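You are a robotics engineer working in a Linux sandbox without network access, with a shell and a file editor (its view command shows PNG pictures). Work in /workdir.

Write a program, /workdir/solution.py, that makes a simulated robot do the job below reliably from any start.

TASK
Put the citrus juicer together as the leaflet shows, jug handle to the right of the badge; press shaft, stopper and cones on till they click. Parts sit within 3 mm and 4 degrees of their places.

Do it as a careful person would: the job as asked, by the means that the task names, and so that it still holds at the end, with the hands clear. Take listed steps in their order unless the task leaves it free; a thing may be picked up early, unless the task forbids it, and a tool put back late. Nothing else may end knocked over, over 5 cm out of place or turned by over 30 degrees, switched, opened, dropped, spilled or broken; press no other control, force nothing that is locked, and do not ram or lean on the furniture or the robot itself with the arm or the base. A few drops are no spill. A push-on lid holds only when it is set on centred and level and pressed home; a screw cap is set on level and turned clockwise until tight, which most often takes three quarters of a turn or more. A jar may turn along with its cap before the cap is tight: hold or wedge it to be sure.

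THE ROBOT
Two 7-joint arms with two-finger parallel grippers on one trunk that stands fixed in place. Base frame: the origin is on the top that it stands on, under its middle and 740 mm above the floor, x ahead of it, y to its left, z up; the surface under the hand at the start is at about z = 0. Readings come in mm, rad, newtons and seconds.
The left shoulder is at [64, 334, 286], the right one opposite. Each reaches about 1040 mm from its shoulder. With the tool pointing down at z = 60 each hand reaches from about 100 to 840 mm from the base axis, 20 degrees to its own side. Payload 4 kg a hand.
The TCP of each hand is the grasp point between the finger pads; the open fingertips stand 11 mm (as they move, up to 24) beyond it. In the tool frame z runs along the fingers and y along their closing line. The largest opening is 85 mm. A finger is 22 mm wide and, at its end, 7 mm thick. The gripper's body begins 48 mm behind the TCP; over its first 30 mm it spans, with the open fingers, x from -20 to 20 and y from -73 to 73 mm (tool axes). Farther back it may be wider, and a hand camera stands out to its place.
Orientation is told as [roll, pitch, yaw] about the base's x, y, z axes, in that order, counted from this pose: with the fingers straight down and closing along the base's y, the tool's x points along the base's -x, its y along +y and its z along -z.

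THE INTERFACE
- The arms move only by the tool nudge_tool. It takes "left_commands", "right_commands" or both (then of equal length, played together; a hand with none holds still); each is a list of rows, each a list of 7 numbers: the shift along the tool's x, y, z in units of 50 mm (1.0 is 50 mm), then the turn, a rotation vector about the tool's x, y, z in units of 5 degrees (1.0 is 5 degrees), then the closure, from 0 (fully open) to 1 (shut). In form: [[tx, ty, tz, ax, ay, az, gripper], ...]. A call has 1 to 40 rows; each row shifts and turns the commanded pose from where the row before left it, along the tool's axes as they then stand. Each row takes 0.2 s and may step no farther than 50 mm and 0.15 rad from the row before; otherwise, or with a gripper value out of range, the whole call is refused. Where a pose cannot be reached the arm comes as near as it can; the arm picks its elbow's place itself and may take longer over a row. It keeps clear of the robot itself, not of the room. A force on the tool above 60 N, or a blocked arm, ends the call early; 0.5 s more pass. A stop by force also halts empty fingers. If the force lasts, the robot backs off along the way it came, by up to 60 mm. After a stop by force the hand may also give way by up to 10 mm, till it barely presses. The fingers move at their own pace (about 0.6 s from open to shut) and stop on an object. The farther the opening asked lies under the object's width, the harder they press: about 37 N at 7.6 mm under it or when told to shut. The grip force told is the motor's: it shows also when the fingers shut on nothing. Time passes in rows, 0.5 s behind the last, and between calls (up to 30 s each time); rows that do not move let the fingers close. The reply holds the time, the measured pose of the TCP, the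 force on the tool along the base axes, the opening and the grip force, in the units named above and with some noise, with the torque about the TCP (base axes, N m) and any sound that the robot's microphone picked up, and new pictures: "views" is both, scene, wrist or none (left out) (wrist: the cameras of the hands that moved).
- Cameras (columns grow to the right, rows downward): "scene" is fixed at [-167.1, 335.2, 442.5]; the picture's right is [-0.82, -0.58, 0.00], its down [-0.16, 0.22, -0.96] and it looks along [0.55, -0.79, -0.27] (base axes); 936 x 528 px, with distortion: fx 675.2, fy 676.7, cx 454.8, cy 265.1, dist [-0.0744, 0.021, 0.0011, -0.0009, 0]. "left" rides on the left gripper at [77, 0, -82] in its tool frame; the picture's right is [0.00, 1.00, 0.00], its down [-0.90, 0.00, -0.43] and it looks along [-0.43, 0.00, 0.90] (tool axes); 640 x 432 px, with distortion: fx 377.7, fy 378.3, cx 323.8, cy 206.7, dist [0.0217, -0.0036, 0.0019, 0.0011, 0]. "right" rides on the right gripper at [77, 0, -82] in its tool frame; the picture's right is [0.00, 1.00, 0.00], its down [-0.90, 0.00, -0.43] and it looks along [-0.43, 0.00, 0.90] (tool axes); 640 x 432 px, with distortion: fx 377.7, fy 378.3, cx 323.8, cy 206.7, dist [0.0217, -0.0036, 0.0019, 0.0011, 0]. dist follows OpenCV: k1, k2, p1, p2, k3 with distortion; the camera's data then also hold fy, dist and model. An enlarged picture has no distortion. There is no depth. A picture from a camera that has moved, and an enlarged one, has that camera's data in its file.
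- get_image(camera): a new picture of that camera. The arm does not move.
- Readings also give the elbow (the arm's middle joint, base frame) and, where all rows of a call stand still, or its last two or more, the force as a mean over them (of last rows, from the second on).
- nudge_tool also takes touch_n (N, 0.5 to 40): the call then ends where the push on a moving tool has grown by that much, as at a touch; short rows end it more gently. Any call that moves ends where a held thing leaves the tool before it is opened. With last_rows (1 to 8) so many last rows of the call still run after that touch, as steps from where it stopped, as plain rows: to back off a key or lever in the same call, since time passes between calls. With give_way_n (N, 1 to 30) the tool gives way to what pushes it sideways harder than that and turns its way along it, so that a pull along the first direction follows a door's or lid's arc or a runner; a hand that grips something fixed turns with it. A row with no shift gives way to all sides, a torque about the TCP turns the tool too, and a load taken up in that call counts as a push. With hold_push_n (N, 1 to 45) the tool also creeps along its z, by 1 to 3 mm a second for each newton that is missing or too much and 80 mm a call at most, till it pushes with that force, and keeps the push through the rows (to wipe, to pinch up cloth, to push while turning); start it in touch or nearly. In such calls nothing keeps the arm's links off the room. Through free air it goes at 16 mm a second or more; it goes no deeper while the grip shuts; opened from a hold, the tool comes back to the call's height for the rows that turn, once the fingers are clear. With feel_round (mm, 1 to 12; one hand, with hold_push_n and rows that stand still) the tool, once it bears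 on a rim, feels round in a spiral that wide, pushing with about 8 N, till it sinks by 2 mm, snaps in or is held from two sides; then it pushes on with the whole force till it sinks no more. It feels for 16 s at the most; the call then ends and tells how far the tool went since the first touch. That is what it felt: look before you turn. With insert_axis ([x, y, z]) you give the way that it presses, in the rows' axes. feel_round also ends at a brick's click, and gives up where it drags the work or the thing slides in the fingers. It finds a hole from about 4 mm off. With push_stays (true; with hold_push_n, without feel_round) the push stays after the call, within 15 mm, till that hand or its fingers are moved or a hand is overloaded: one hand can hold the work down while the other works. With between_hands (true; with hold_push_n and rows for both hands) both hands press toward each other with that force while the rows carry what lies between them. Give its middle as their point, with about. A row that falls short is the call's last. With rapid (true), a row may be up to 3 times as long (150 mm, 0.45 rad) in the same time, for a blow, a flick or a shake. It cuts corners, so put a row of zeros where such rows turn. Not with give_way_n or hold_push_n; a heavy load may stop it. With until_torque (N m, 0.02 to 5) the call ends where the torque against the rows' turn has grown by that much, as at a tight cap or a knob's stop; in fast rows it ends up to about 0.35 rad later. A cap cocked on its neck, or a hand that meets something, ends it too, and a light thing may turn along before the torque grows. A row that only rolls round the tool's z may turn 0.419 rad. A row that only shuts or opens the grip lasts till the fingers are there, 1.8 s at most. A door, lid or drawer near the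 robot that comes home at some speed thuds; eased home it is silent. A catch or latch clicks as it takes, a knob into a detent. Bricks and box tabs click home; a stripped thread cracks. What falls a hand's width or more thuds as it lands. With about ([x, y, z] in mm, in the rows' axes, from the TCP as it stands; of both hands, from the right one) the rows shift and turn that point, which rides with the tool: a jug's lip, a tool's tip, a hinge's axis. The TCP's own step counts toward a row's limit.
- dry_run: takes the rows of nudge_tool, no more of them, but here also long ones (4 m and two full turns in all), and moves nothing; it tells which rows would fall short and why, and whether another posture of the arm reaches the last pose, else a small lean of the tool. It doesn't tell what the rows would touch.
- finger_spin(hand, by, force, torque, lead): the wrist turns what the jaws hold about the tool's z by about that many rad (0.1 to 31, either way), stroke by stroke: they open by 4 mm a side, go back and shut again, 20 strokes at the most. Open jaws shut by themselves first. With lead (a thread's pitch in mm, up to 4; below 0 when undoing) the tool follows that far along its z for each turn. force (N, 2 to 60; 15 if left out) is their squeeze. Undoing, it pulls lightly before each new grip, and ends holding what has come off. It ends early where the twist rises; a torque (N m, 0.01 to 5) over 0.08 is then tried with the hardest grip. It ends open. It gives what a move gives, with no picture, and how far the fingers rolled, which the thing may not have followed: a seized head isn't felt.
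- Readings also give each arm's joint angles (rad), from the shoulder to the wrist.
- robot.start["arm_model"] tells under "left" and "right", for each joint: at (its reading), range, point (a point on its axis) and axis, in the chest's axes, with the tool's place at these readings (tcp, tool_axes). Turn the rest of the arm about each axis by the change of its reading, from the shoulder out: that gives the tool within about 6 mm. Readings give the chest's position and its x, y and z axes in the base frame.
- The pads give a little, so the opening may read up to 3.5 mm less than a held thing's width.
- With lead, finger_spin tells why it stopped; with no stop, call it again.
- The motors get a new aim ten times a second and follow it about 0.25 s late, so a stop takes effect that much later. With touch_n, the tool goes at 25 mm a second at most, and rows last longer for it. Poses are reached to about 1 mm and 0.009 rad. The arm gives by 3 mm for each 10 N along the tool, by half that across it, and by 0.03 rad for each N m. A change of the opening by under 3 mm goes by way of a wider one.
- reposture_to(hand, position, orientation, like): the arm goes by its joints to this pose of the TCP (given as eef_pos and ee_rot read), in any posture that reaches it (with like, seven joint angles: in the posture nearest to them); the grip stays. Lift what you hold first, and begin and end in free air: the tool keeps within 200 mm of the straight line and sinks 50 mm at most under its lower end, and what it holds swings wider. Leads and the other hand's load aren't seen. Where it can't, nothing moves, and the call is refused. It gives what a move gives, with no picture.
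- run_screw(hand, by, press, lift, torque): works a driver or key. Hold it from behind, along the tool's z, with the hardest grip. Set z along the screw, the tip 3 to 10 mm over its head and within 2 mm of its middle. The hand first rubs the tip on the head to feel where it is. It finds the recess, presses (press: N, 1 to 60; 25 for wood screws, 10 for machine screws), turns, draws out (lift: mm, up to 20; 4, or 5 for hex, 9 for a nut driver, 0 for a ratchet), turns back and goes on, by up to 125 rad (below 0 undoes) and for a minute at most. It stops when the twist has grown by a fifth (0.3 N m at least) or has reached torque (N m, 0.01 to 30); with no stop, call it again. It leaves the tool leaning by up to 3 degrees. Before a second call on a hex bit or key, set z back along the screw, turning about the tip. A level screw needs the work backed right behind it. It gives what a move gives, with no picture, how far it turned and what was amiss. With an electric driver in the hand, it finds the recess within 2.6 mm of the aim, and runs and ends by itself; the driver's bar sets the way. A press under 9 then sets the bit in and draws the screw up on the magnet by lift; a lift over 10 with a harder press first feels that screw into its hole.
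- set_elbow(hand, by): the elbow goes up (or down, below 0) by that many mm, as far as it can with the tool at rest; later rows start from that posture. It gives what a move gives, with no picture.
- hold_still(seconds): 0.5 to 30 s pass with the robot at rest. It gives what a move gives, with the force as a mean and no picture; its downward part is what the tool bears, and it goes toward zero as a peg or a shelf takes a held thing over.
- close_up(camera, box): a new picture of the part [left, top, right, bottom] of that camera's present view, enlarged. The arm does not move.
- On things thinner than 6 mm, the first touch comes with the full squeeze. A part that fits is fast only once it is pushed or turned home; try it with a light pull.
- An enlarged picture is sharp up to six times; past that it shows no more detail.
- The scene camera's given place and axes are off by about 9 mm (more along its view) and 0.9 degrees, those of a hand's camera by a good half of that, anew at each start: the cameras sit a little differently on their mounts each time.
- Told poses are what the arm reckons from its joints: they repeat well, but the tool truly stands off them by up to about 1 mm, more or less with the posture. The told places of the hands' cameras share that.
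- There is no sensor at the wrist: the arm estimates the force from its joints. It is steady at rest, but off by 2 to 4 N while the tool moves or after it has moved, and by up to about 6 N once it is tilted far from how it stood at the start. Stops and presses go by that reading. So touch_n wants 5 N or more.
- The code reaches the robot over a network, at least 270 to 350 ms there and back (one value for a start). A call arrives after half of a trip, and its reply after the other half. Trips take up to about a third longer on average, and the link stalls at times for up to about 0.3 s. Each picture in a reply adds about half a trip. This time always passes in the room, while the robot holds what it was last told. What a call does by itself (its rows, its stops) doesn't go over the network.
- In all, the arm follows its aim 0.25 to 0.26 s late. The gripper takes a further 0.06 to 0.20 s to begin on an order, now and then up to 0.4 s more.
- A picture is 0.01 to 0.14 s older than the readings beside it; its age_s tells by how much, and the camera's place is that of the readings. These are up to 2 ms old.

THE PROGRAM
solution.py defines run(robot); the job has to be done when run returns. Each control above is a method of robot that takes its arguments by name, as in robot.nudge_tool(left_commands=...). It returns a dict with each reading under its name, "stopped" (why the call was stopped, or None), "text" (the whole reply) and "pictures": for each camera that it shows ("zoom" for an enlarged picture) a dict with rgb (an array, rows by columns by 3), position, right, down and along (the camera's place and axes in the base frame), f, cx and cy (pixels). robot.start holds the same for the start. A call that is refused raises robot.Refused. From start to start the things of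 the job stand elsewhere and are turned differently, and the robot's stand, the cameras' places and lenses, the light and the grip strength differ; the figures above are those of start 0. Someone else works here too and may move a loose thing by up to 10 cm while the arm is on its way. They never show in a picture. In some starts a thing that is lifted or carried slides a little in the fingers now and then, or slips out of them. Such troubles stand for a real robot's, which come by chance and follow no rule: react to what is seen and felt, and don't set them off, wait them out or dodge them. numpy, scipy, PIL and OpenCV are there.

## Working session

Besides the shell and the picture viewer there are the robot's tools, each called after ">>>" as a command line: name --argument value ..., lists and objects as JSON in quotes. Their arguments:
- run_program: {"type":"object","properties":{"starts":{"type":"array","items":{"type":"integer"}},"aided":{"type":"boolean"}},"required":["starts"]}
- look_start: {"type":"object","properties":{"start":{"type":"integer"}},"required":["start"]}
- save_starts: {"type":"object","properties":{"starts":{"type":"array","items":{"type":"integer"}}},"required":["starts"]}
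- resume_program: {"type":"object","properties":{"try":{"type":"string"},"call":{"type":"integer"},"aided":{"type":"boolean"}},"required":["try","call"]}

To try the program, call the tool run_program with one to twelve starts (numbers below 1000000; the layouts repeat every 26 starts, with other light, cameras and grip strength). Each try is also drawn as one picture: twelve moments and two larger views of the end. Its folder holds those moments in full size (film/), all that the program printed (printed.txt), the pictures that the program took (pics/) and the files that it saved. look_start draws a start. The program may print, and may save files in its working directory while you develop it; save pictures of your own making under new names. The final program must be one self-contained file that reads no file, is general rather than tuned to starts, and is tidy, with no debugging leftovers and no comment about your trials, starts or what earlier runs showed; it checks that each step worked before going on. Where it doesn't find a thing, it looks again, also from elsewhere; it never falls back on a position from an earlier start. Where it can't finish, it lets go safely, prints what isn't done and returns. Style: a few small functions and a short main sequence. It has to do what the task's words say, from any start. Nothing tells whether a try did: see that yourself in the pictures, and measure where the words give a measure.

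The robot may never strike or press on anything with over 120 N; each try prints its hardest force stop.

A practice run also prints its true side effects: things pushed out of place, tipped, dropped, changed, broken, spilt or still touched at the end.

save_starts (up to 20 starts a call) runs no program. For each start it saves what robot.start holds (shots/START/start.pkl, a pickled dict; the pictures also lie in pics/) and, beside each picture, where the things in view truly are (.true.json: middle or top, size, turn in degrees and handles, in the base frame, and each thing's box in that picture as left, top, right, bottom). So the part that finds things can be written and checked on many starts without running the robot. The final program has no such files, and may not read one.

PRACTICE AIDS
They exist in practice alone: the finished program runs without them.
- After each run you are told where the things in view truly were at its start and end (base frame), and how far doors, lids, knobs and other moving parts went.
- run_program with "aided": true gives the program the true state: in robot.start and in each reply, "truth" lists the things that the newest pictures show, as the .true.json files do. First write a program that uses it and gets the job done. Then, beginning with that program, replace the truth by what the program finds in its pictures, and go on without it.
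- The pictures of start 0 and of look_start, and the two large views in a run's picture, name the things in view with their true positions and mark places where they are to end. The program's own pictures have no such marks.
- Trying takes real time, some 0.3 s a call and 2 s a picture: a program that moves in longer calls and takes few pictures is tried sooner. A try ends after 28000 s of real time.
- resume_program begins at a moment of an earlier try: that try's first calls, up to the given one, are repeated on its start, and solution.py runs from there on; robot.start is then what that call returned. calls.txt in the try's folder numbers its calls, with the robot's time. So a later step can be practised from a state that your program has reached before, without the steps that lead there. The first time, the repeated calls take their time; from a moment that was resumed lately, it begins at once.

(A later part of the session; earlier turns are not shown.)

```bash
cd /workdir && wc -l src/* dev/*.py && cat src/a_head.py src/b_shapes.py
```

```text
   74 src/a_head.py
  148 src/b_shapes.py
  276 src/c_vision.py
  118 src/d_arm.py
  111 src/e_bench.py
  118 src/f_find.py
  169 src/g_job.py
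   61 dev/base0.py
   92 dev/dbg.py
   29 dev/e1.py
   55 dev/e2.py
   40 dev/kin0.py
   45 dev/meas.py
   16 dev/mont.py
   39 dev/off.py
   24 dev/rz.py
   12 dev/t.py
   21 dev/t2.py
    6 dev/t3.py
   15 dev/t4.py
   25 dev/t5.py
   13 dev/t6.py
    9 dev/t7.py
   30 dev/tab.py
 1546 total
"""Puts the citrus juicer together, part by part, with the two hand cameras.

Lengths are in mm and turns in degrees, joint angles in rad; a pose is a 4 x 4 matrix in the base frame.
"""
from dataclasses import dataclass, replace
from functools import cached_property
from itertools import product

import cv2
import numpy as np
from numpy.linalg import inv, norm
from scipy.optimize import least_squares
from scipy.spatial.distance import cdist
from scipy.spatial.transform import Rotation


class Setback(Exception):
    """A step did not work."""


# ---------------------------------------------------------------- poses

def shift(x=0.0, y=0.0, z=0.0):
    pose = np.eye(4)
    pose[:3, 3] = x, y, z
    return pose


def turn(x=0.0, y=0.0, z=0.0):
    pose = np.eye(4)
    pose[:3, :3] = cv2.Rodrigues(np.radians([x, y, z], dtype=float))[0]
    return pose


def moved(pose, points):
    return np.asarray(points) @ pose[:3, :3].T + pose[:3, 3]


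def turn_of(pose):
    return Rotation.from_matrix(pose[:3, :3]).as_rotvec(degrees=True)


def is_near(pose, other, mm, degrees):
    change = inv(pose) @ other
    return norm(change[:3, 3]) < mm and norm(turn_of(change)) < degrees


def heading(vector):
    return np.degrees(np.arctan2(vector[1], vector[0]))


def lean_of(pose):
    return np.degrees(np.arccos(np.clip(pose[2, 2], -1, 1)))


def wrapped(angle, period=360):
    return (angle + period / 2) % period - period / 2


def unit(vectors):
    return vectors / np.maximum(norm(vectors, axis=-1, keepdims=True), 1e-9)


def grid(xs, ys, zs=(0,)):
    return np.stack(np.meshgrid(xs, ys, zs, indexing="ij"), -1).reshape(-1, 3).astype(float)


def span(reach, step):
    return np.arange(-reach, reach + step / 2, step)


DOWN = turn(y=180)


# ---------------------------------------------------------------- the parts

class Turned:
    """A solid of revolution of one colour. Its (radius, height) profile runs anticlockwise;
    at the `blunt` heights its corners show no edge."""
    CELL = 0.25

    def __init__(self, colour, profile, place=shift(), blunt=()):
        self.colour, self.profile, self.place, self.blunt = colour, np.array(profile, float), place, blunt
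        self.section = np.zeros((self.profile.max(0)[::-1] / self.CELL + 3).astype(int), np.uint8)
        cv2.fillPoly(self.section, [np.int32(np.round(self.profile / self.CELL + (0, 1)))], 1)
        self.section = cv2.erode(self.section, np.ones((3, 3)))
        self.hull = np.vstack([self.ring(r, z, 13) for r, z in cv2.convexHull(np.float32(profile))[:, 0] if r])

    def holds(self, points):
        x, y, z = np.moveaxis(moved(inv(self.place), points) / self.CELL, -1, 0)
        rows, columns = self.section.shape
        return self.section[np.clip(z + 1.5, 0, rows - 1).astype(int),
                            np.clip(np.hypot(x, y) + 0.5, 0, columns - 1).astype(int)] > 0

    def filling(self, count):
        """Points spread through the solid."""
        cells = np.argwhere(self.section)
        z, r = cells[np.linspace(0, len(cells) - 1, count).astype(int)].T * self.CELL
        angle = 2.4 * np.arange(count)
        return moved(self.place, np.c_[r * np.cos(angle), r * np.sin(angle), z])

    def ring(self, r, z, count):
        angle = np.linspace(0, 2 * np.pi, count)
        return moved(self.place, np.c_[r * np.cos(angle), r * np.sin(angle), np.full(count, z)])

    def lines(self, eye):
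        """Its sharp rings, and its outline as seen from the eye."""
        eye = moved(inv(self.place), eye)
        for (r, z), (r2, z2) in zip(self.profile, np.roll(self.profile, -1, 0)):
            if r and z not in self.blunt:
                yield self.ring(r, z, int(np.clip(3 * r, 24, 80)))
            facing = (r + (r2 - r) / (z2 - z) * (eye[2] - z)) / (norm(eye[:2]) + 1e-9) if z2 > z else 1
            for side in (-1, 1) if abs(facing) < 0.9 else ():
                angle = np.arctan2(eye[1], eye[0]) + side * np.arccos(facing)
                ends = np.outer([r, r2], [np.cos(angle), np.sin(angle), 0]) + np.outer([z, z2], [0, 0, 1])
                yield moved(self.place, np.linspace(*ends, 2 + int((z2 - z) / 2)))


class Shape:
    """Turned solids, and coloured patches (grids of points) that show how the part is turned."""

    def __init__(self, *solids, patches=()):
        self.solids, self.patches = solids, patches
        centred = tuple(s for s in solids if norm(s.place[:2, 2:]) < 1e-6)
        self.core = self if centred == solids and not patches else Shape(*centred)
        self.pieces = [s.hull for s in solids] + [p.reshape(-1, 3) for _, p in patches]
        self.hull = np.vstack(self.pieces)
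        self.radius, self.top = norm(self.hull[:, :2], axis=1).max(), self.hull[:, 2].max()
        self.colours = [(s.colour, s.filling(40)) for s in solids] + [(c, p.reshape(-1, 3)) for c, p in patches]

    def topped(self, other, place):
        """This shape with the other one on it."""
        added = [Turned(s.colour, s.profile, place @ s.place, s.blunt) for s in other.solids]
        return Shape(*self.solids, *added, patches=self.patches if other.core is other else ())

    def drums(self, pose):
        """Upright cylinders (x, y, z, radius, half height) that cover the shape."""
        outer = [p for p in self.pieces if norm(p[:, :2], axis=1).max() > self.core.radius + 1]
        pieces = [moved(pose, p) for p in [s.hull for s in self.core.solids] + outer]
        middles = [(p.min(0) + p.max(0)) / 2 for p in pieces]
        return np.array([[*m, norm((p - m)[:, :2], axis=1).max(), np.ptp(p[:, 2]) / 2] for p, m in zip(pieces, middles)])

    def hides(self, points, eye):
        rays = points[:, None] + unit(eye - points)[:, None] * np.arange(1, 140, 1.5)[:, None]
        return np.any([solid.holds(rays).any(1) for solid in self.solids], 0)

    def edges(self, eye):
        """Points on the edges that the eye sees, and the edges' directions."""
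        lines = [line for solid in self.solids for line in solid.lines(eye)]
        lines += [line for _, p in self.patches for line in (p[0], p[-1], p[:, 0], p[:, -1])]
        points = np.vstack([(line[1:] + line[:-1]) / 2 for line in lines])
        ways = unit(np.vstack([np.diff(line, axis=0) for line in lines]))
        seen = ~self.hides(points, eye)
        return points[seen], ways[seen]


@dataclass(eq=False)
class Part:
    name: str
    shape: Shape
    seat: tuple = (0, 0, 0)     # where its foot belongs, in the frame of the juicer's base
    entry: float = 0            # how far above its seat it is free of the juicer
    width: float = 0            # between the fingers
    tips: float = 0             # height of the fingertips over its foot
    rim: float = 0              # radius of the wall by which a wide part is held
    clicks: bool = False
    period: float = 0           # turn after which it looks the same; 0 for a round part


def badge():
    angle, z = np.meshgrid(np.radians(span(31, 3.1)), np.linspace(17, 47, 15))
    r = 69.9 - 0.115 * z
    return np.dstack([r * np.sin(angle), -r * np.cos(angle), z])


def blade(side):
    return grid(side * np.linspace(14, 45, 16), span(1.9, 1.9), [9]).reshape(16, 3, 3)


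SPOUT = -77
BASE = Part("juicer base", Shape(
    Turned("grey", [(0, 0), (67, 0), (69, 4), (62, 64), (61.9, 70), (57.8, 70), (56.6, 68), (56.6, 62), (19, 62),
                    (19, 70), (15.6, 70), (14.7, 68.5), (14.7, 62), (0, 62)], blunt=(0, 64, 68, 68.5, 62)),
    patches=[("orange", badge())]), period=360)
SHAFT = Part("drive shaft", Shape(
    Turned("grey", [(0, 0), (12.5, 0), (14, 1.5), (14, 11.4), (6, 12), (6, 101.8), (4.1, 104), (0, 104)],
           blunt=(0, 12))),
    (0, 0, 62), entry=8, width=12, tips=74, clicks=True)
JUG = Part("juice jug", Shape(
    Turned("grey", [(6.8, 12), (50.5, 12), (50.5, 0), (55.5, 0), (55.5, 11), (60, 11.5), (60, 70), (57, 70),
                    (57, 15), (10.6, 15), (10.6, 60), (6.8, 60)], blunt=(11, 15)),
    Turned("grey", [(0, 40), (11, 40), (11, 65), (7.2, 65), (7.2, 57), (0, 57)], shift(SPOUT), blunt=(57,)),
    Turned("orange", [(0, 66), (6, 66), (6, 86), (0, 86)], shift(z=59) @ turn(y=90), blunt=(66, 86))),
    (0, 0, 62), entry=104, width=21, tips=40, period=360)
STOPPER = Part("spout stopper", Shape(
    Turned("orange", [(0, 0), (5, 0), (6.3, 1.5), (6.3, 7), (11, 7.5), (11, 20.3), (9.6, 22), (0, 22)], blunt=(0, 7))),
    (SPOUT, 0, 120), entry=7, width=22, tips=9.5, clicks=True)
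SIEVE = Part("fine juice sieve", Shape(
    Turned("grey", [(11.6, 0), (55.5, 0), (55.5, 12.9), (62.8, 13), (62.8, 26.7), (60, 27), (60, 15.4), (53, 15.5),
                    (53, 2.4), (11.6, 2.5)], blunt=(12.9, 15.4, 2.4))),
    (0, 0, 119), entry=47, width=3, tips=17, rim=61.4)
STRAINER = Part("pulp strainer", Shape(
    Turned("orange", [(7.6, 0), (51.5, 0), (51.5, 6.9), (58.8, 7), (58.8, 33.8), (55.8, 33.8), (55.8, 9.9),
                      (48.8, 10), (48.8, 2.4), (7.6, 2.5)], blunt=(6.9, 9.9, 2.4))),
    (0, 0, 127), entry=39, width=3, tips=21.5, rim=57.3)
WIPER = Part("pulp wiper", Shape(
    Turned("green", [(6.6, 0), (13, 0), (13, 16), (6.6, 16)]), patches=[("green", blade(-1)), ("green", blade(1))]),
    (0, 0, 130), entry=36, width=26, tips=3, period=180)
SMALL_CONE = Part("small reamer cone", Shape(
    Turned("yellow", [(0, 0), (26, 0), (26, 2.6), (21, 3), (21, 13), (17, 24), (10.5, 34), (3.5, 39.5), (0, 40)],
           blunt=(3, 24, 34, 39.5))),
    (0, 0, 147), entry=19, width=42, tips=4.5, clicks=True)
LARGE_CONE = Part("large reamer cone", Shape(
    Turned("grey", [(0, 0), (29, 0), (29, 13), (26.5, 26), (20, 39), (6, 52), (0, 53)], blunt=(26, 39, 52))),
    (0, 0, 150), entry=37, width=58, tips=2, clicks=True)
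COVER = Part("dust cover", Shape(
    Turned("grey", [(0, 0), (62.8, 0), (62.8, 8), (59.5, 9), (55, 35), (49, 44), (36, 55), (0, 55)], blunt=(9, 35, 44)),
    Turned("orange", [(0, 55), (11.7, 55), (11.7, 71.5), (10.4, 73), (0, 73)])),
    (0, 0, 155), entry=48, width=23, tips=57.5)
STEPS = [SHAFT, JUG, STOPPER, SIEVE, STRAINER, WIPER, SMALL_CONE, LARGE_CONE, COVER]
```

```bash
cd /workdir && cat src/c_vision.py
```

```text
# ---------------------------------------------------------------- seeing

# Log ratios red/green and green/blue, less those of the table top.
TINTS = [("wood", 0, 0), ("grey", -0.16, -0.22), ("grey", -0.27, -0.45), ("blue", -0.47, -0.68),
         ("orange", 0.3, 0.12), ("orange", 0.42, 0.65), ("yellow", -0.02, 0.8), ("green", -0.55, 0.25),
         ("red", 0.5, -0.27)]
LEAFLET_SLOPE = 0.52
MOUNT = shift(77, 0, -82) @ turn(y=-25.49) @ turn(z=90)


def fingertips(opening):
    """How far the fingertips stand beyond the TCP."""
    return np.sqrt(57 ** 2 - (opening / 2 - 5.5) ** 2) - 32.8


class View:
    """A picture of a hand camera, with the pose of the tool when it was taken."""

    def __init__(self, picture, arm):
        self.arm, self.tool, self.opening = arm, arm.pose.copy(), arm.opening
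        axes = np.c_[picture["right"], picture["down"], picture["along"]]
        self.tool[:3, :3] = Rotation.from_matrix(axes).as_matrix() @ MOUNT[:3, :3].T
        self.focal = np.array([picture["f"], picture.get("fy", picture["f"])])
        self.centre = np.array([picture["cx"], picture["cy"]])
        rgb = np.ascontiguousarray(picture["rgb"])
        if "dist" in picture:
            matrix = np.vstack([np.c_[np.diag(self.focal), self.centre], [0, 0, 1]])
            rgb = cv2.undistort(rgb, matrix, np.array(picture["dist"], float))
        self.size = np.array(rgb.shape[1::-1])
        self.rgb = cv2.GaussianBlur(rgb.astype(np.float32), (0, 0), 0.9)

    @property
    def camera(self):
        return self.tool @ self.arm.mount

    @property
    def eye(self):
        return self.camera[:3, 3]

    def project(self, points):
        local = moved(inv(self.camera), points)
        return local[..., :2] / np.maximum(local[..., 2:], 1) * self.focal + self.centre

    def scale(self, point):
        """Pixels to the mm."""
        return self.focal[0] / max(moved(inv(self.camera), point)[2], 50)

    def across(self, points, ways):
        """The pixels of edge points, and the edges' normals there."""
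        pixels = self.project(points)
        return pixels, unit(self.project(points + 0.1 * ways) - pixels)[..., ::-1] * (1, -1)

    @staticmethod
    def read(image, pixels):
        flat = np.float32(pixels).reshape(-1, 2)
        block = np.resize(flat, (len(flat) // 1024 + 1, 1024, 2))
        values = cv2.remap(image, block, None, cv2.INTER_LINEAR).reshape(-1, *image.shape[2:])
        return values[:len(flat)].reshape(pixels.shape[:-1] + image.shape[2:])

    @cached_property
    def free(self):
        """1 where no finger is in the picture."""
        mask = np.pad(np.ones(self.size[::-1] - 8, np.float32), 4)
        inner, tip = self.opening / 2, fingertips(self.opening)
        for side, (x, y, front, back) in product((-1, 1), ((12, 9, 1.5, -42), (13, 14, -8, -50), (20, 45, -36, -70))):
            corners = grid((-x, x), (side * (inner - 1), side * (inner + y)), (tip + front, tip + back))
            cv2.fillConvexPoly(mask, cv2.convexHull(np.int32(self.project(moved(self.tool, corners)))), 0)
        return mask

    @cached_property
    def masks(self):
        """For each colour, 1 where the picture shows it."""
        tint = -np.diff(np.log(self.rgb + 6), axis=2)
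        wood = tint[(np.abs(tint - (0.21, 0.3)) < (0.11, 0.16)).all(2)]
        tint -= np.median(wood, 0) if len(wood) > 10000 else (0.21, 0.3)
        nearest = np.argmin([((tint - t[1:]) ** 2).sum(2) for t in TINTS], 0)
        names = np.array([t[0] for t in TINTS])
        return {name: (names == name)[nearest] * self.free for name in names}

    @cached_property
    def grain(self):
        """The direction of the edges, as a doubled angle whose length is 1 on a clear edge."""
        image = np.log(self.rgb + 15)
        x, y = (cv2.Sobel(image, -1, *d, scale=1 / 8) for d in ((1, 0), (0, 1)))
        tensor = np.dstack([(x * x - y * y).sum(2), (2 * x * y).sum(2), (x * x + y * y).sum(2)])
        tensor = cv2.GaussianBlur(tensor, (0, 0), self.focal[0] / 600)
        return tensor[..., :2] / (tensor[..., 2:] + 4e-4) * self.free[..., None]


def seen_edges(view, shape, pose, others=()):
    """The shape's edges that neither it nor one of the other (shape, pose) hides."""
    points, ways = shape.edges(moved(inv(pose), view.eye))
    for other, place in others:
        seen = ~other.hides(moved(inv(place) @ pose, points), moved(inv(place), view.eye))
        points, ways = points[seen], ways[seen]
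    return points, ways


def match_edges(view, shape, pose, reach, others=()):
    """Pairs model edge points with picture edges up to `reach` mm away; also gives the share that found one."""
    points, ways = seen_edges(view, shape, pose, others)
    pixels, normals = view.across(moved(pose, points), ways @ pose[:3, :3].T)
    before_fingers = (moved(inv(view.tool) @ pose, points) * (1, 0, -1) > (13, -1, -35)).all(1)
    inside = ((pixels > 6) & (pixels < view.size - 6)).all(1)
    keep = inside & (before_fingers | (view.read(view.free, pixels) > 0.9))
    points, pixels, normals = points[keep], pixels[keep], normals[keep]
    width = max(reach * view.scale(moved(pose, (0, 0, shape.top / 2))), 1.8)
    steps = np.linspace(-width, width, 41)
    line = pixels[:, None] + steps[:, None] * normals[:, None]
    ahead = normals[:, None, ::-1] * (1.5, -1.5)
    rise = norm(sum(view.read(view.rgb, line + k * ahead + normals[:, None])
                    - view.read(view.rgb, line + k * ahead - normals[:, None]) for k in (-1, 0, 1)), axis=2) / 3
    peaks = (rise[:, 1:-1] >= rise[:, :-2]) & (rise[:, 1:-1] >= rise[:, 2:]) & (rise[:, 1:-1] > 3)
    best = (peaks * rise[:, 1:-1] * np.exp(-(steps[1:-1] / width) ** 2)).argmax(1) + 1
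    found = peaks.any(1)
    return points[found], (pixels + steps[best, None] * normals)[found], normals[found], found.sum() / max(len(found), 25)


def misfit(view, pose, points, pixels, normals):
    return ((view.project(moved(pose, points)) - pixels) * normals).sum(1)


def nudged(change):
    return shift(*change[:3]) @ turn(*change[3:])


def fit(view, shape, pose, frame, spread, others=()):
    """Draws the shape onto the picture's edges. It may shift and turn in `frame` by about `spread`."""
    def placed(x):
        return frame @ nudged(x * spread) @ inv(frame) @ pose

    x, spread, support = np.zeros(6), np.array(spread, float), 0
    for reach in (2, 1.3, 0.9, 0.6, 0.6):
        *pairs, support = match_edges(view, shape, placed(x), reach, others)
        scale = max(0.4 * reach * view.scale(pose[:3, 3]), 0.6)
        x = least_squares(lambda x: np.r_[softened(misfit(view, placed(x), *pairs) / scale), 2 * x], x, max_nfev=8).x
    return placed(x), support


def softened(errors):
    return np.sign(errors) * np.sqrt(np.log1p(errors ** 2))


def colour_match(view, colours, pose, shifts):
    """For each shift of the pose: the share of the right colour, and the share that is in view."""
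    right, seen = [], []
    for colour, points in colours:
        pixels = view.project(moved(pose, points) + shifts[:, None])
        seen.append(view.read(view.free, pixels).mean(1))
        right.append(view.read(view.masks[colour], pixels).mean(1))
    return np.sum(right, 0) / (np.sum(seen, 0) + 1e-6), np.mean(seen, 0)


def edge_match(view, shape, pose, shifts, others=()):
    """For each shift of the pose: how well the picture's edges run along the shape's, up to 1."""
    points, ways = seen_edges(view, shape, pose, others)
    pixels, normals = view.across(moved(pose, points[::2]) + shifts[:, None], ways[::2] @ pose[:3, :3].T)
    x, y = np.moveaxis(normals, -1, 0)
    agree = (view.read(view.grain, pixels) * np.stack([x * x - y * y, 2 * x * y], -1)).sum((1, 2))
    return agree / np.maximum(view.read(view.free, pixels).sum(1), 0.35 * len(points) + 1)


def track(view, shape, pose, shifts, spread, others=()):
    """Fits the shape, beginning with the shift of the pose that suits the picture best."""
    pose = shift(*shifts[edge_match(view, shape, pose, shifts, others).argmax()]) @ pose
    return fit(view, shape, pose, shift(*pose[:3, 3]), spread, others)


def trust(view, points):
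    """Near views from straight above count the most."""
    rays = view.eye - points
    return unit(rays)[..., 2] ** 4 * (500 / norm(rays, axis=-1)) ** 2


def table_around(view, shape, pose, shifts):
    """For each shift of the pose: the share of bare table just outside the shape's outline."""
    angles, hull = np.arange(14) * np.pi / 7, moved(pose, shape.hull)
    rays = unit(hull.mean(0) + shifts - view.eye)[:, None]
    ways = unit(np.cross(rays, np.c_[np.cos(angles), np.sin(angles)] @ view.camera[:3, :2].T))
    pixels = view.project(hull[(ways @ hull.T).argmax(2)] + 7 * ways + shifts[:, None])
    return view.read(view.masks["wood"], pixels).sum(1) / np.maximum(view.read(view.free, pixels).sum(1), 9)


def blob_match(view, shape, pose, shifts):
    """For each shift of the pose: how well colours and outline agree, up to 1, and the view's weight."""
    right, seen = colour_match(view, shape.colours, pose, shifts)
    likely = (right > 0.5) & (seen > 0.6)
    right[likely] *= 0.1 + 0.9 * table_around(view, shape, pose, shifts[likely])
    return right * likely, trust(view, pose[:3, 3] + shifts) * (seen > 0.6) * seen ** 4


def search(views, shape, pose, shifts):
    """Where, among the shifts of the pose, the views show the shape on the table: poses, with scores up to 1."""
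    blobs, weights = np.swapaxes([blob_match(view, shape, pose, shifts) for view in views], 0, 1)
    promise = (blobs * np.sqrt(weights / (weights.max(0) + 1e-3))).max(0)
    finds = []
    while len(finds) < 6 and promise.max(initial=0) > 0.2:
        i = promise.argmax()
        promise[norm(shifts - shifts[i], axis=1) < max(shape.radius, 25)] = 0
        near, chosen = shifts[i] + grid(span(15, 1.5), span(15, 1.5)), np.argsort(-weights[:, i])[:4]
        chosen, there = chosen[weights[chosen, i] > 0], shift(*shifts[i]) @ pose
        scores = np.array([blob_match(views[k], shape, pose, near)[0]
                           * edge_match(views[k], shape, there, near - shifts[i]) for k in chosen])
        votes = weights[chosen, i] * scores.max(1).clip(1e-3)
        finds.append((shift(*near[scores[votes.argmax()].argmax()]) @ pose, votes.sum() / weights[chosen, i].sum()))
    return finds


def facing(views, shape, pose, others=()):
    """The pose, turned about its axis to where the views show the badge, the handle or the blades."""
    marks = [(c, p) for c, p in shape.colours[1:] if c != "grey"]
    colour, points = marks[0][0], np.vstack([p for _, p in marks])[::3]
    angles = np.arange(0, 360, 3)
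    ring = np.array([moved(turn(z=angle), points) for angle in angles])
    right = seen = 0
    for view in views:
        shown = ~shape.hides(ring.reshape(-1, 3), moved(inv(pose), view.eye)).reshape(ring.shape[:2]) \
            if shape.patches else 1
        pixels = view.project(moved(pose, ring))
        right += (view.read(view.masks[colour], pixels) * shown).mean(1)
        seen += (view.read(view.free, pixels) * shown).mean(1)
    score = right / np.maximum(seen, 0.7)
    weights = np.maximum(score - 0.8 * score.max(), 0) * (np.abs(wrapped(angles - angles[score.argmax()])) < 30) + 1e-9
    angle = angles[score.argmax()] + np.average(wrapped(angles - angles[score.argmax()]), weights=weights)
    return pose @ turn(z=angle), score.max()


def share_of(views, colour, points):
    """How many of the views that see each point show the colour there, and how many see it."""
    pixels = [view.project(points) for view in views]
    return (sum(view.read(view.masks[colour], p) for view, p in zip(views, pixels)),
            sum(view.read(view.free, p) for view, p in zip(views, pixels)))


def leaflet_match(views, candidates):
    """For each (x, y, heading) of the middle of a leaflet's lower edge: how well the views agree, up to 1."""
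    sheet = grid([0], span(200, 25), (10, 35, 110))
    beside = np.r_[grid([0], (-245, -220, 220, 245), (10, 25, 40, 55)), grid((-10, -30), span(200, 25))]
    turns, scores = Rotation.from_euler("z", candidates[:, 2:], degrees=True).as_matrix().swapaxes(1, 2), []
    for colour, points in (("grey", sheet), ("wood", beside)):
        points[:, 0] += LEAFLET_SLOPE * points[:, 2]
        right, seen = share_of(views, colour, points @ turns + (candidates * (1, 1, 0))[:, None])
        scores.append((right + 0.15) / (seen + 0.2))
    return np.hstack(scores).mean(1)


def find_leaflet(views, base):
    """The pose of the leaflet that stands behind the juicer's base, and its score up to 1."""
    x, y, angle = grid(np.arange(100, 500, 20), span(260, 20), span(70, 7)).T
    spots = (x + 1j * y) * np.exp(1j * np.radians(angle)) + complex(*base[:2, 3])
    candidates = np.c_[spots.real, spots.imag, angle]
    for step in (16, 8, 4, 2):
        leaders = candidates[np.argsort(leaflet_match(views, candidates))[-12:]]
        candidates = np.vstack(leaders[:, None] + step * grid(span(2, 1), span(2, 1), span(0.3, 0.15)))
    scores = leaflet_match(views, candidates)
    x, y, angle = candidates[scores > scores.max() - 0.005].mean(0)
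    return shift(x, y) @ turn(z=angle), scores.max()


def fit_mount(arm, shape, sightings):
    """Corrects the camera's place on the hand so that all (view, pose) show the shape at one spot.
    Gives the largest mismatch that is left."""
    pairs = [match_edges(view, shape, pose, 0.8)[:3] for view, pose in sightings]
    first = sightings[0][1]

    def misfits(x):
        arm.mount = MOUNT @ nudged(x[:6])
        pose = shift(x[6], x[7], -first[2, 3]) @ first @ np.diag([1 + x[8] / 100] * 2 + [1, 1])
        return [misfit(view, pose, *pair) / view.scale(pose[:3, 3]) for (view, _), pair in zip(sightings, pairs)]

    x, spread = np.zeros(9), np.array([4, 4, 4, 0.5, 0.5, 0.5, 30, 30, 0.5])
    for scale in (5, 0.2):
        x = least_squares(lambda x: np.r_[softened(np.concatenate(misfits(x)) / scale), x / spread], x).x
    return max(np.abs(errors).mean() for errors in misfits(x))
```

```bash
cd /workdir && cat src/d_arm.py src/e_bench.py
```

```text
# ---------------------------------------------------------------- the arms

UPPER_ARM, FOREARM, HAND = 420.8, 314.4, 309.5
GIVE = 0.33     # mm that the tool yields along its axis to each newton


def hand_drums(tool, opening):
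    """Upright cylinders (x, y, z, radius, half height) that cover the fingers, the camera and the wrist."""
    half, tip = opening / 2, fingertips(opening)
    side = [(-5, half + 3, tip - 6.5, 6.5), (5, half + 3, tip - 6.5, 6.5), (0, half + 5, tip - 24, 12),
            (0, half + 12, tip - 46, 16), (0, 35 + 0.4 * half, -58, 23), (55, 28, -148, 22)]
    middle = [(82, 0, -94, 23), (-35, 0, -100, 22), (0, 0, -105, 40), (0, 0, -170, 40), (0, 0, -240, 50)]
    balls = np.r_[side, np.multiply(side, (1, -1, 1, 1)), middle]
    return np.c_[moved(tool, balls[:, :3]), balls[:, 3], balls[:, 3]]


class Arm:
    """One arm with its gripper and its camera."""

    def __init__(self, robot, side):
        self.robot, self.side, self.mount, self.closure = robot, side, MOUNT, 0.0
        self.shoulder = np.array([60, 330 if side == "left" else -330, 286.0])
        self.signs = np.array((-1, 1, 1, 1, 1, 1, 1) if side == "left" else (1, 1, -1, 1, -1, 1, -1))
        self.load, self.hold = None, None       # the part in the fingers, and its pose in the tool frame
        self.note(robot.start)
        self.aim, self.home = self.pose, self.aloft(self.bearing(self.pose))

    def note(self, reply):
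        position, angles, self.force, self.opening, joints = (
            np.array(reply[f"{self.side}_{key}"]) for key in ("eef_pos", "ee_rot", "ft_force", "width", "joint angles"))
        self.pose = shift(*position) @ turn(*Rotation.from_euler("xyz", angles).as_rotvec(degrees=True)) @ DOWN
        self.joints = joints * self.signs
        return reply

    def bearing(self, pose):
        return heading(pose[:3, 3] - self.shoulder)

    def distance(self, pose):
        return norm(pose[:2, 3] - self.shoulder[:2])

    def aloft(self, bearing, yaw=180, reach=320):
        """A pose high over the table, with the upper arm about upright."""
        return shift(*self.shoulder[:2]) @ turn(z=bearing) @ shift(reach, 0, 430) @ turn(z=yaw) @ DOWN

    def posture(self, pose):
        """The joint angles that reach the pose with the elbow up, or None."""
        wrist = moved(pose, (0, 0, -HAND)) - self.shoulder
        if not 255 < norm(wrist) < 724:
            return None
        elbow = np.arccos((wrist @ wrist - UPPER_ARM ** 2 - FOREARM ** 2) / (2 * UPPER_ARM * FOREARM))
        swing = np.arctan2(wrist[1], wrist[0])
        lean = np.arctan2(norm(wrist[:2]), wrist[2]) - np.arcsin(FOREARM * np.sin(elbow) / norm(wrist))
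        hand = turn(y=-np.degrees(lean + elbow)) @ turn(z=-np.degrees(swing)) @ pose
        twist = wrapped(heading(hand[:, 2]), 180) if abs(hand[1, 2]) > 0.02 else 0
        hand = turn(z=-twist) @ hand
        joints = np.r_[swing, lean, 0, elbow, np.radians(twist), np.arctan2(*hand[::2, 2]), np.arctan2(*-hand[1, :2])]
        return joints if (np.abs(joints) < (2.2, 2.1, 1, 2.5, 2, 1.98, 2.9)).all() else None

    def drums(self, joints, opening):
        """Upright cylinders that cover the forearm, the hand and its load."""
        swing, lean, _, bend, twist, pitch, roll = np.degrees(joints)
        elbow = shift(*self.shoulder) @ turn(z=swing) @ turn(y=lean) @ shift(z=UPPER_ARM) @ turn(y=bend)
        tool = elbow @ shift(z=FOREARM) @ turn(z=twist) @ turn(y=pitch) @ turn(z=roll + 180) @ shift(z=HAND)
        forearm = np.c_[moved(elbow, grid([0], [0], np.linspace(0, FOREARM, 4))), np.full((4, 2), 55)]
        return np.vstack([forearm, hand_drums(tool, opening), *([self.load.shape.drums(tool @ self.hold)] if self.load else [])])

    def raised(self, pose, height):
        """The pose at that height or above, drawn toward the middle of the arm's range as far as needed."""
        inward = unit((self.shoulder - pose[:3, 3]) * (1, 1, 0)) * (self.distance(pose) - 330)
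        poses = (shift(*share * inward) @ shift(z=max(height - pose[2, 3], 0)) @ pose for share in np.linspace(0, 1, 21))
        return next((p for p in poses if self.posture(p) is not None), pose)

    def travel(self, pose):
        """Goes to the pose by the joints."""
        angles = Rotation.from_matrix((pose @ DOWN)[:3, :3]).as_euler("xyz")
        reply = self.note(self.robot.reposture_to(hand=self.side, position=pose[:3, 3].tolist(), orientation=angles.tolist(),
                                                  like=(self.posture(pose) * self.signs).tolist()))
        self.aim = self.pose
        if reply["stopped"]:
            raise Setback(reply["stopped"])

    def play(self, rows, **options):
        """Plays the rows and keeps track of the pose that the motors aim at, which a push holds the tool back from."""
        commands = [[*map(float, row / np.repeat((50, 5), 3)), self.closure] for row in rows]
        reply = self.note(self.robot.nudge_tool(**{f"{self.side}_commands": commands}, **options))
        for row in rows:
            self.aim = self.aim @ nudged(row)
        lag = inv(self.aim) @ self.pose
        if reply["stopped"] or options or norm(lag[:3, 3]) > 3:
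            give = GIVE * self.force[2] * (self.force[2] > 5)
            on_line = norm(lag[:2, 3]) < 1.2 and norm(turn_of(lag)) < 1
            self.aim = (self.aim @ shift(z=lag[2, 3]) if on_line else self.pose) @ shift(z=give)
        return reply

    def slide(self, pose, step=20, rest=2, **options):
        """Goes to the pose in a straight line."""
        change = inv(self.aim) @ pose
        count = int(min(max(norm(change[:3, 3]) / step, norm(turn_of(change)) / 5), 37)) + 1
        way, spin = change[:3, 3] / count, turn_of(change) / count
        rows = [np.r_[moved(turn(*-i * spin), way), spin] for i in range(count)]
        return self.play(rows + [np.zeros(6)] * rest, **options)

    def grip(self, opening):
        self.closure = float(np.clip(1 - opening / 85, 0, 1))
        return self.play(np.zeros((3, 6)))

    def look(self):
        return View(self.robot.get_image(camera=self.side)["pictures"][self.side], self)

    def zoom(self, shape, pose, margin=6):
        """An enlarged picture of the shape."""
        wide = self.robot.start["pictures"][self.side]
        local, size = moved(inv(self.pose @ self.mount) @ pose, shape.hull), np.array(wide["rgb"].shape[1::-1])
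        low, high = ((local[:, :2] + m) / local[:, 2:] * wide["f"] + (wide["cx"], wide["cy"]) for m in (-margin, margin))
        box = np.r_[np.clip(low.min(0), 0, size - 40), np.clip(high.max(0), 40, size)]
        return View(self.robot.close_up(camera=self.side, box=box.astype(int).tolist())["pictures"]["zoom"], self)


# ---------------------------------------------------------------- the table

POSTS = np.array([(60, 330, 170, 52, 170), (60, -330, 170, 52, 170), *((x, 0, 45, 45, 45) for x in (0, -40, -80)),
                  *((-z / 5, 0, z, 28, 25) for z in range(100, 800, 50))], float)
KIT_REACH = 460     # the kit lies this far to either side of its leaflet


def gap_between(drums, others):
    sideways = cdist(drums[:, :2], others[:, :2]) - drums[:, 3:4] - others[:, 3]
    return np.maximum(sideways, np.abs(drums[:, 2:3] - others[:, 2]) - drums[:, 4:] - others[:, 4]).min()


class Bench:
    """The two arms and what they know of the table. One arm works while the other waits at its home."""

    def __init__(self, robot):
        self.arms = [Arm(robot, "left"), Arm(robot, "right")]
        self.arm = self.arms[1]
        self.juicer = replace(BASE)             # grows by each part
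        self.juicer_seen_by = None
        self.places = {}                        # of the juicer and the loose parts
        self.leaflet = self.front = self.back = self.right = None

    def note_table(self, views):
        """Finds the table's edges, in the leaflet's frame. Walls stand at the back and on the right."""
        xs, ys = np.arange(-900, 500, 10), np.arange(-900, 500, 10)
        wood, seen = share_of(views, "wood", moved(self.leaflet, grid(xs, ys)))
        bare = cv2.morphologyEx(np.uint8(wood > 0.6 * seen + 0.3).reshape(len(xs), -1), cv2.MORPH_OPEN, np.ones((5, 5)))
        self.front, self.back = xs[bare.sum(1) > 8][[0, -1]]
        self.right = ys[bare.sum(0) > 8][0]

    def open_spots(self, spots):
        """Those of the spots where a part of the kit can lie."""
        x, y, _ = moved(inv(self.leaflet), spots).T
        under_leaflet = (np.abs(y) < 210) & (x > 0)
        return spots[(x > self.front) & (x < self.back) & ~under_leaflet & (cdist(spots[:, :2], POSTS[:5, :2]).min(1) > 60)]

    def things(self, ignore=()):
        sheet = grid([15], span(200, 25), np.arange(10, 270, 20))
        sheet[:, 0] += LEAFLET_SLOPE * sheet[:, 2]
        return np.vstack([POSTS, np.c_[moved(self.leaflet, sheet), np.full((len(sheet), 2), (20, 10))],
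                          *(part.shape.drums(pose) for part, pose in self.places.items() if part not in ignore)])

    def obstacles(self, arm, ignore=()):
        other = self.arms[arm is self.arms[0]]
        return np.vstack([self.things(ignore), other.drums(other.posture(other.home), 85), (*other.shoulder[:2], 500, 60, 200)])

    def clearance(self, drums, obstacles):
        x, y, z = moved(inv(self.leaflet), drums[:, :3]).T
        walls = (np.minimum(self.back - x, y - self.right) - drums[:, 3]).min() - 10
        return min(walls, gap_between(drums, obstacles)) if (z > drums[:, 4]).all() else -1

    def route_clearance(self, arm, poses):
        obstacles, postures = self.obstacles(arm, [arm.load]), [arm.posture(pose) for pose in poses]
        postures = [arm.joints if joints is None else joints for joints in postures]
        return min(self.clearance(arm.drums(joints, arm.opening), obstacles) for start, end in zip(postures, postures[1:])
                   for joints in np.linspace(start, end, 2 + int(25 * np.abs(end - start).max())))

    def ranked(self, options, opening, ignore=()):
        """Of the options (cost, arm, poses, ...), those whose poses are reached with room to spare, the best first."""
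        obstacles, ranking = {arm: self.obstacles(arm, ignore) for arm in self.arms}, []
        for cost, arm, poses, *rest in options:
            postures = [arm.posture(pose) for pose in poses]
            if any(joints is None for joints in postures):
                continue
            room = min(self.clearance(arm.drums(joints, opening), obstacles[arm]) for joints in postures)
            effort = np.abs(postures[0] - arm.joints).max() + 5 * abs(postures[0][4]) + 15 * (arm is not self.arm)
            if room > 3:
                ranking.append((cost + effort + 150 / min(room, 40), arm, poses, *rest))
        return sorted(ranking, key=lambda option: option[0])

    def choose_home(self, arm):
        """Swings the arm's home outward as far as the walls allow."""
        side = np.sign(arm.shoulder[1])
        for bearing in np.arange(side * arm.bearing(arm.home), 70, 5):
            pose = arm.aloft(side * bearing)
            if self.clearance(arm.drums(arm.posture(pose), 85), POSTS) < 40:
                break
            arm.home = pose

    def go(self, arm, goal):
        """Takes the tool to the goal, over whatever stands in its way."""
        if arm is not self.arm:
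            self.go(self.arm, self.arm.home)
            self.arm = arm
        enough = min(25, *(self.route_clearance(arm, [pose, pose]) - 2 for pose in (arm.aim, goal)))
        for height in range(0, 460, 30):
            route = [arm.raised(arm.aim, height), arm.raised(goal, height), goal]
            if self.route_clearance(arm, [arm.aim] + route) > enough:
                break
        else:
            raise Setback("there is no free way for the hand")
        for pose in route:
            if not is_near(arm.aim, pose, 1, 1):
                arm.travel(pose)

    def look_at(self, point, distance, arms=None, side=None):
        """Takes a camera to where it looks down on the point, from that side if one is given."""
        options = []
        for arm, yaw, tilt, nearer in product(arms or self.arms, range(0, 360, 20), (0, -20, 20, 40, 60), (0, 0.2, 0.35)):
            yaw += arm.bearing(shift(*point))
            sight = MOUNT[:3, 3] + distance * (1 - nearer) * np.array([-0.31, 0, 0.95])
            pose = shift(*point) @ turn(z=yaw) @ DOWN @ turn(y=tilt) @ shift(*-sight)
            cost = abs(tilt) / 3 + 40 * nearer + (0 if side is None else abs(wrapped(yaw + 180 - side)) / 3 + max(tilt, 0))
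            options.append((cost, arm, [pose]))
        for _, arm, (pose,) in self.ranked(options, 85):
            self.go(arm, pose)
            return arm.look()
        raise Setback("no camera can be taken to the spot")
```

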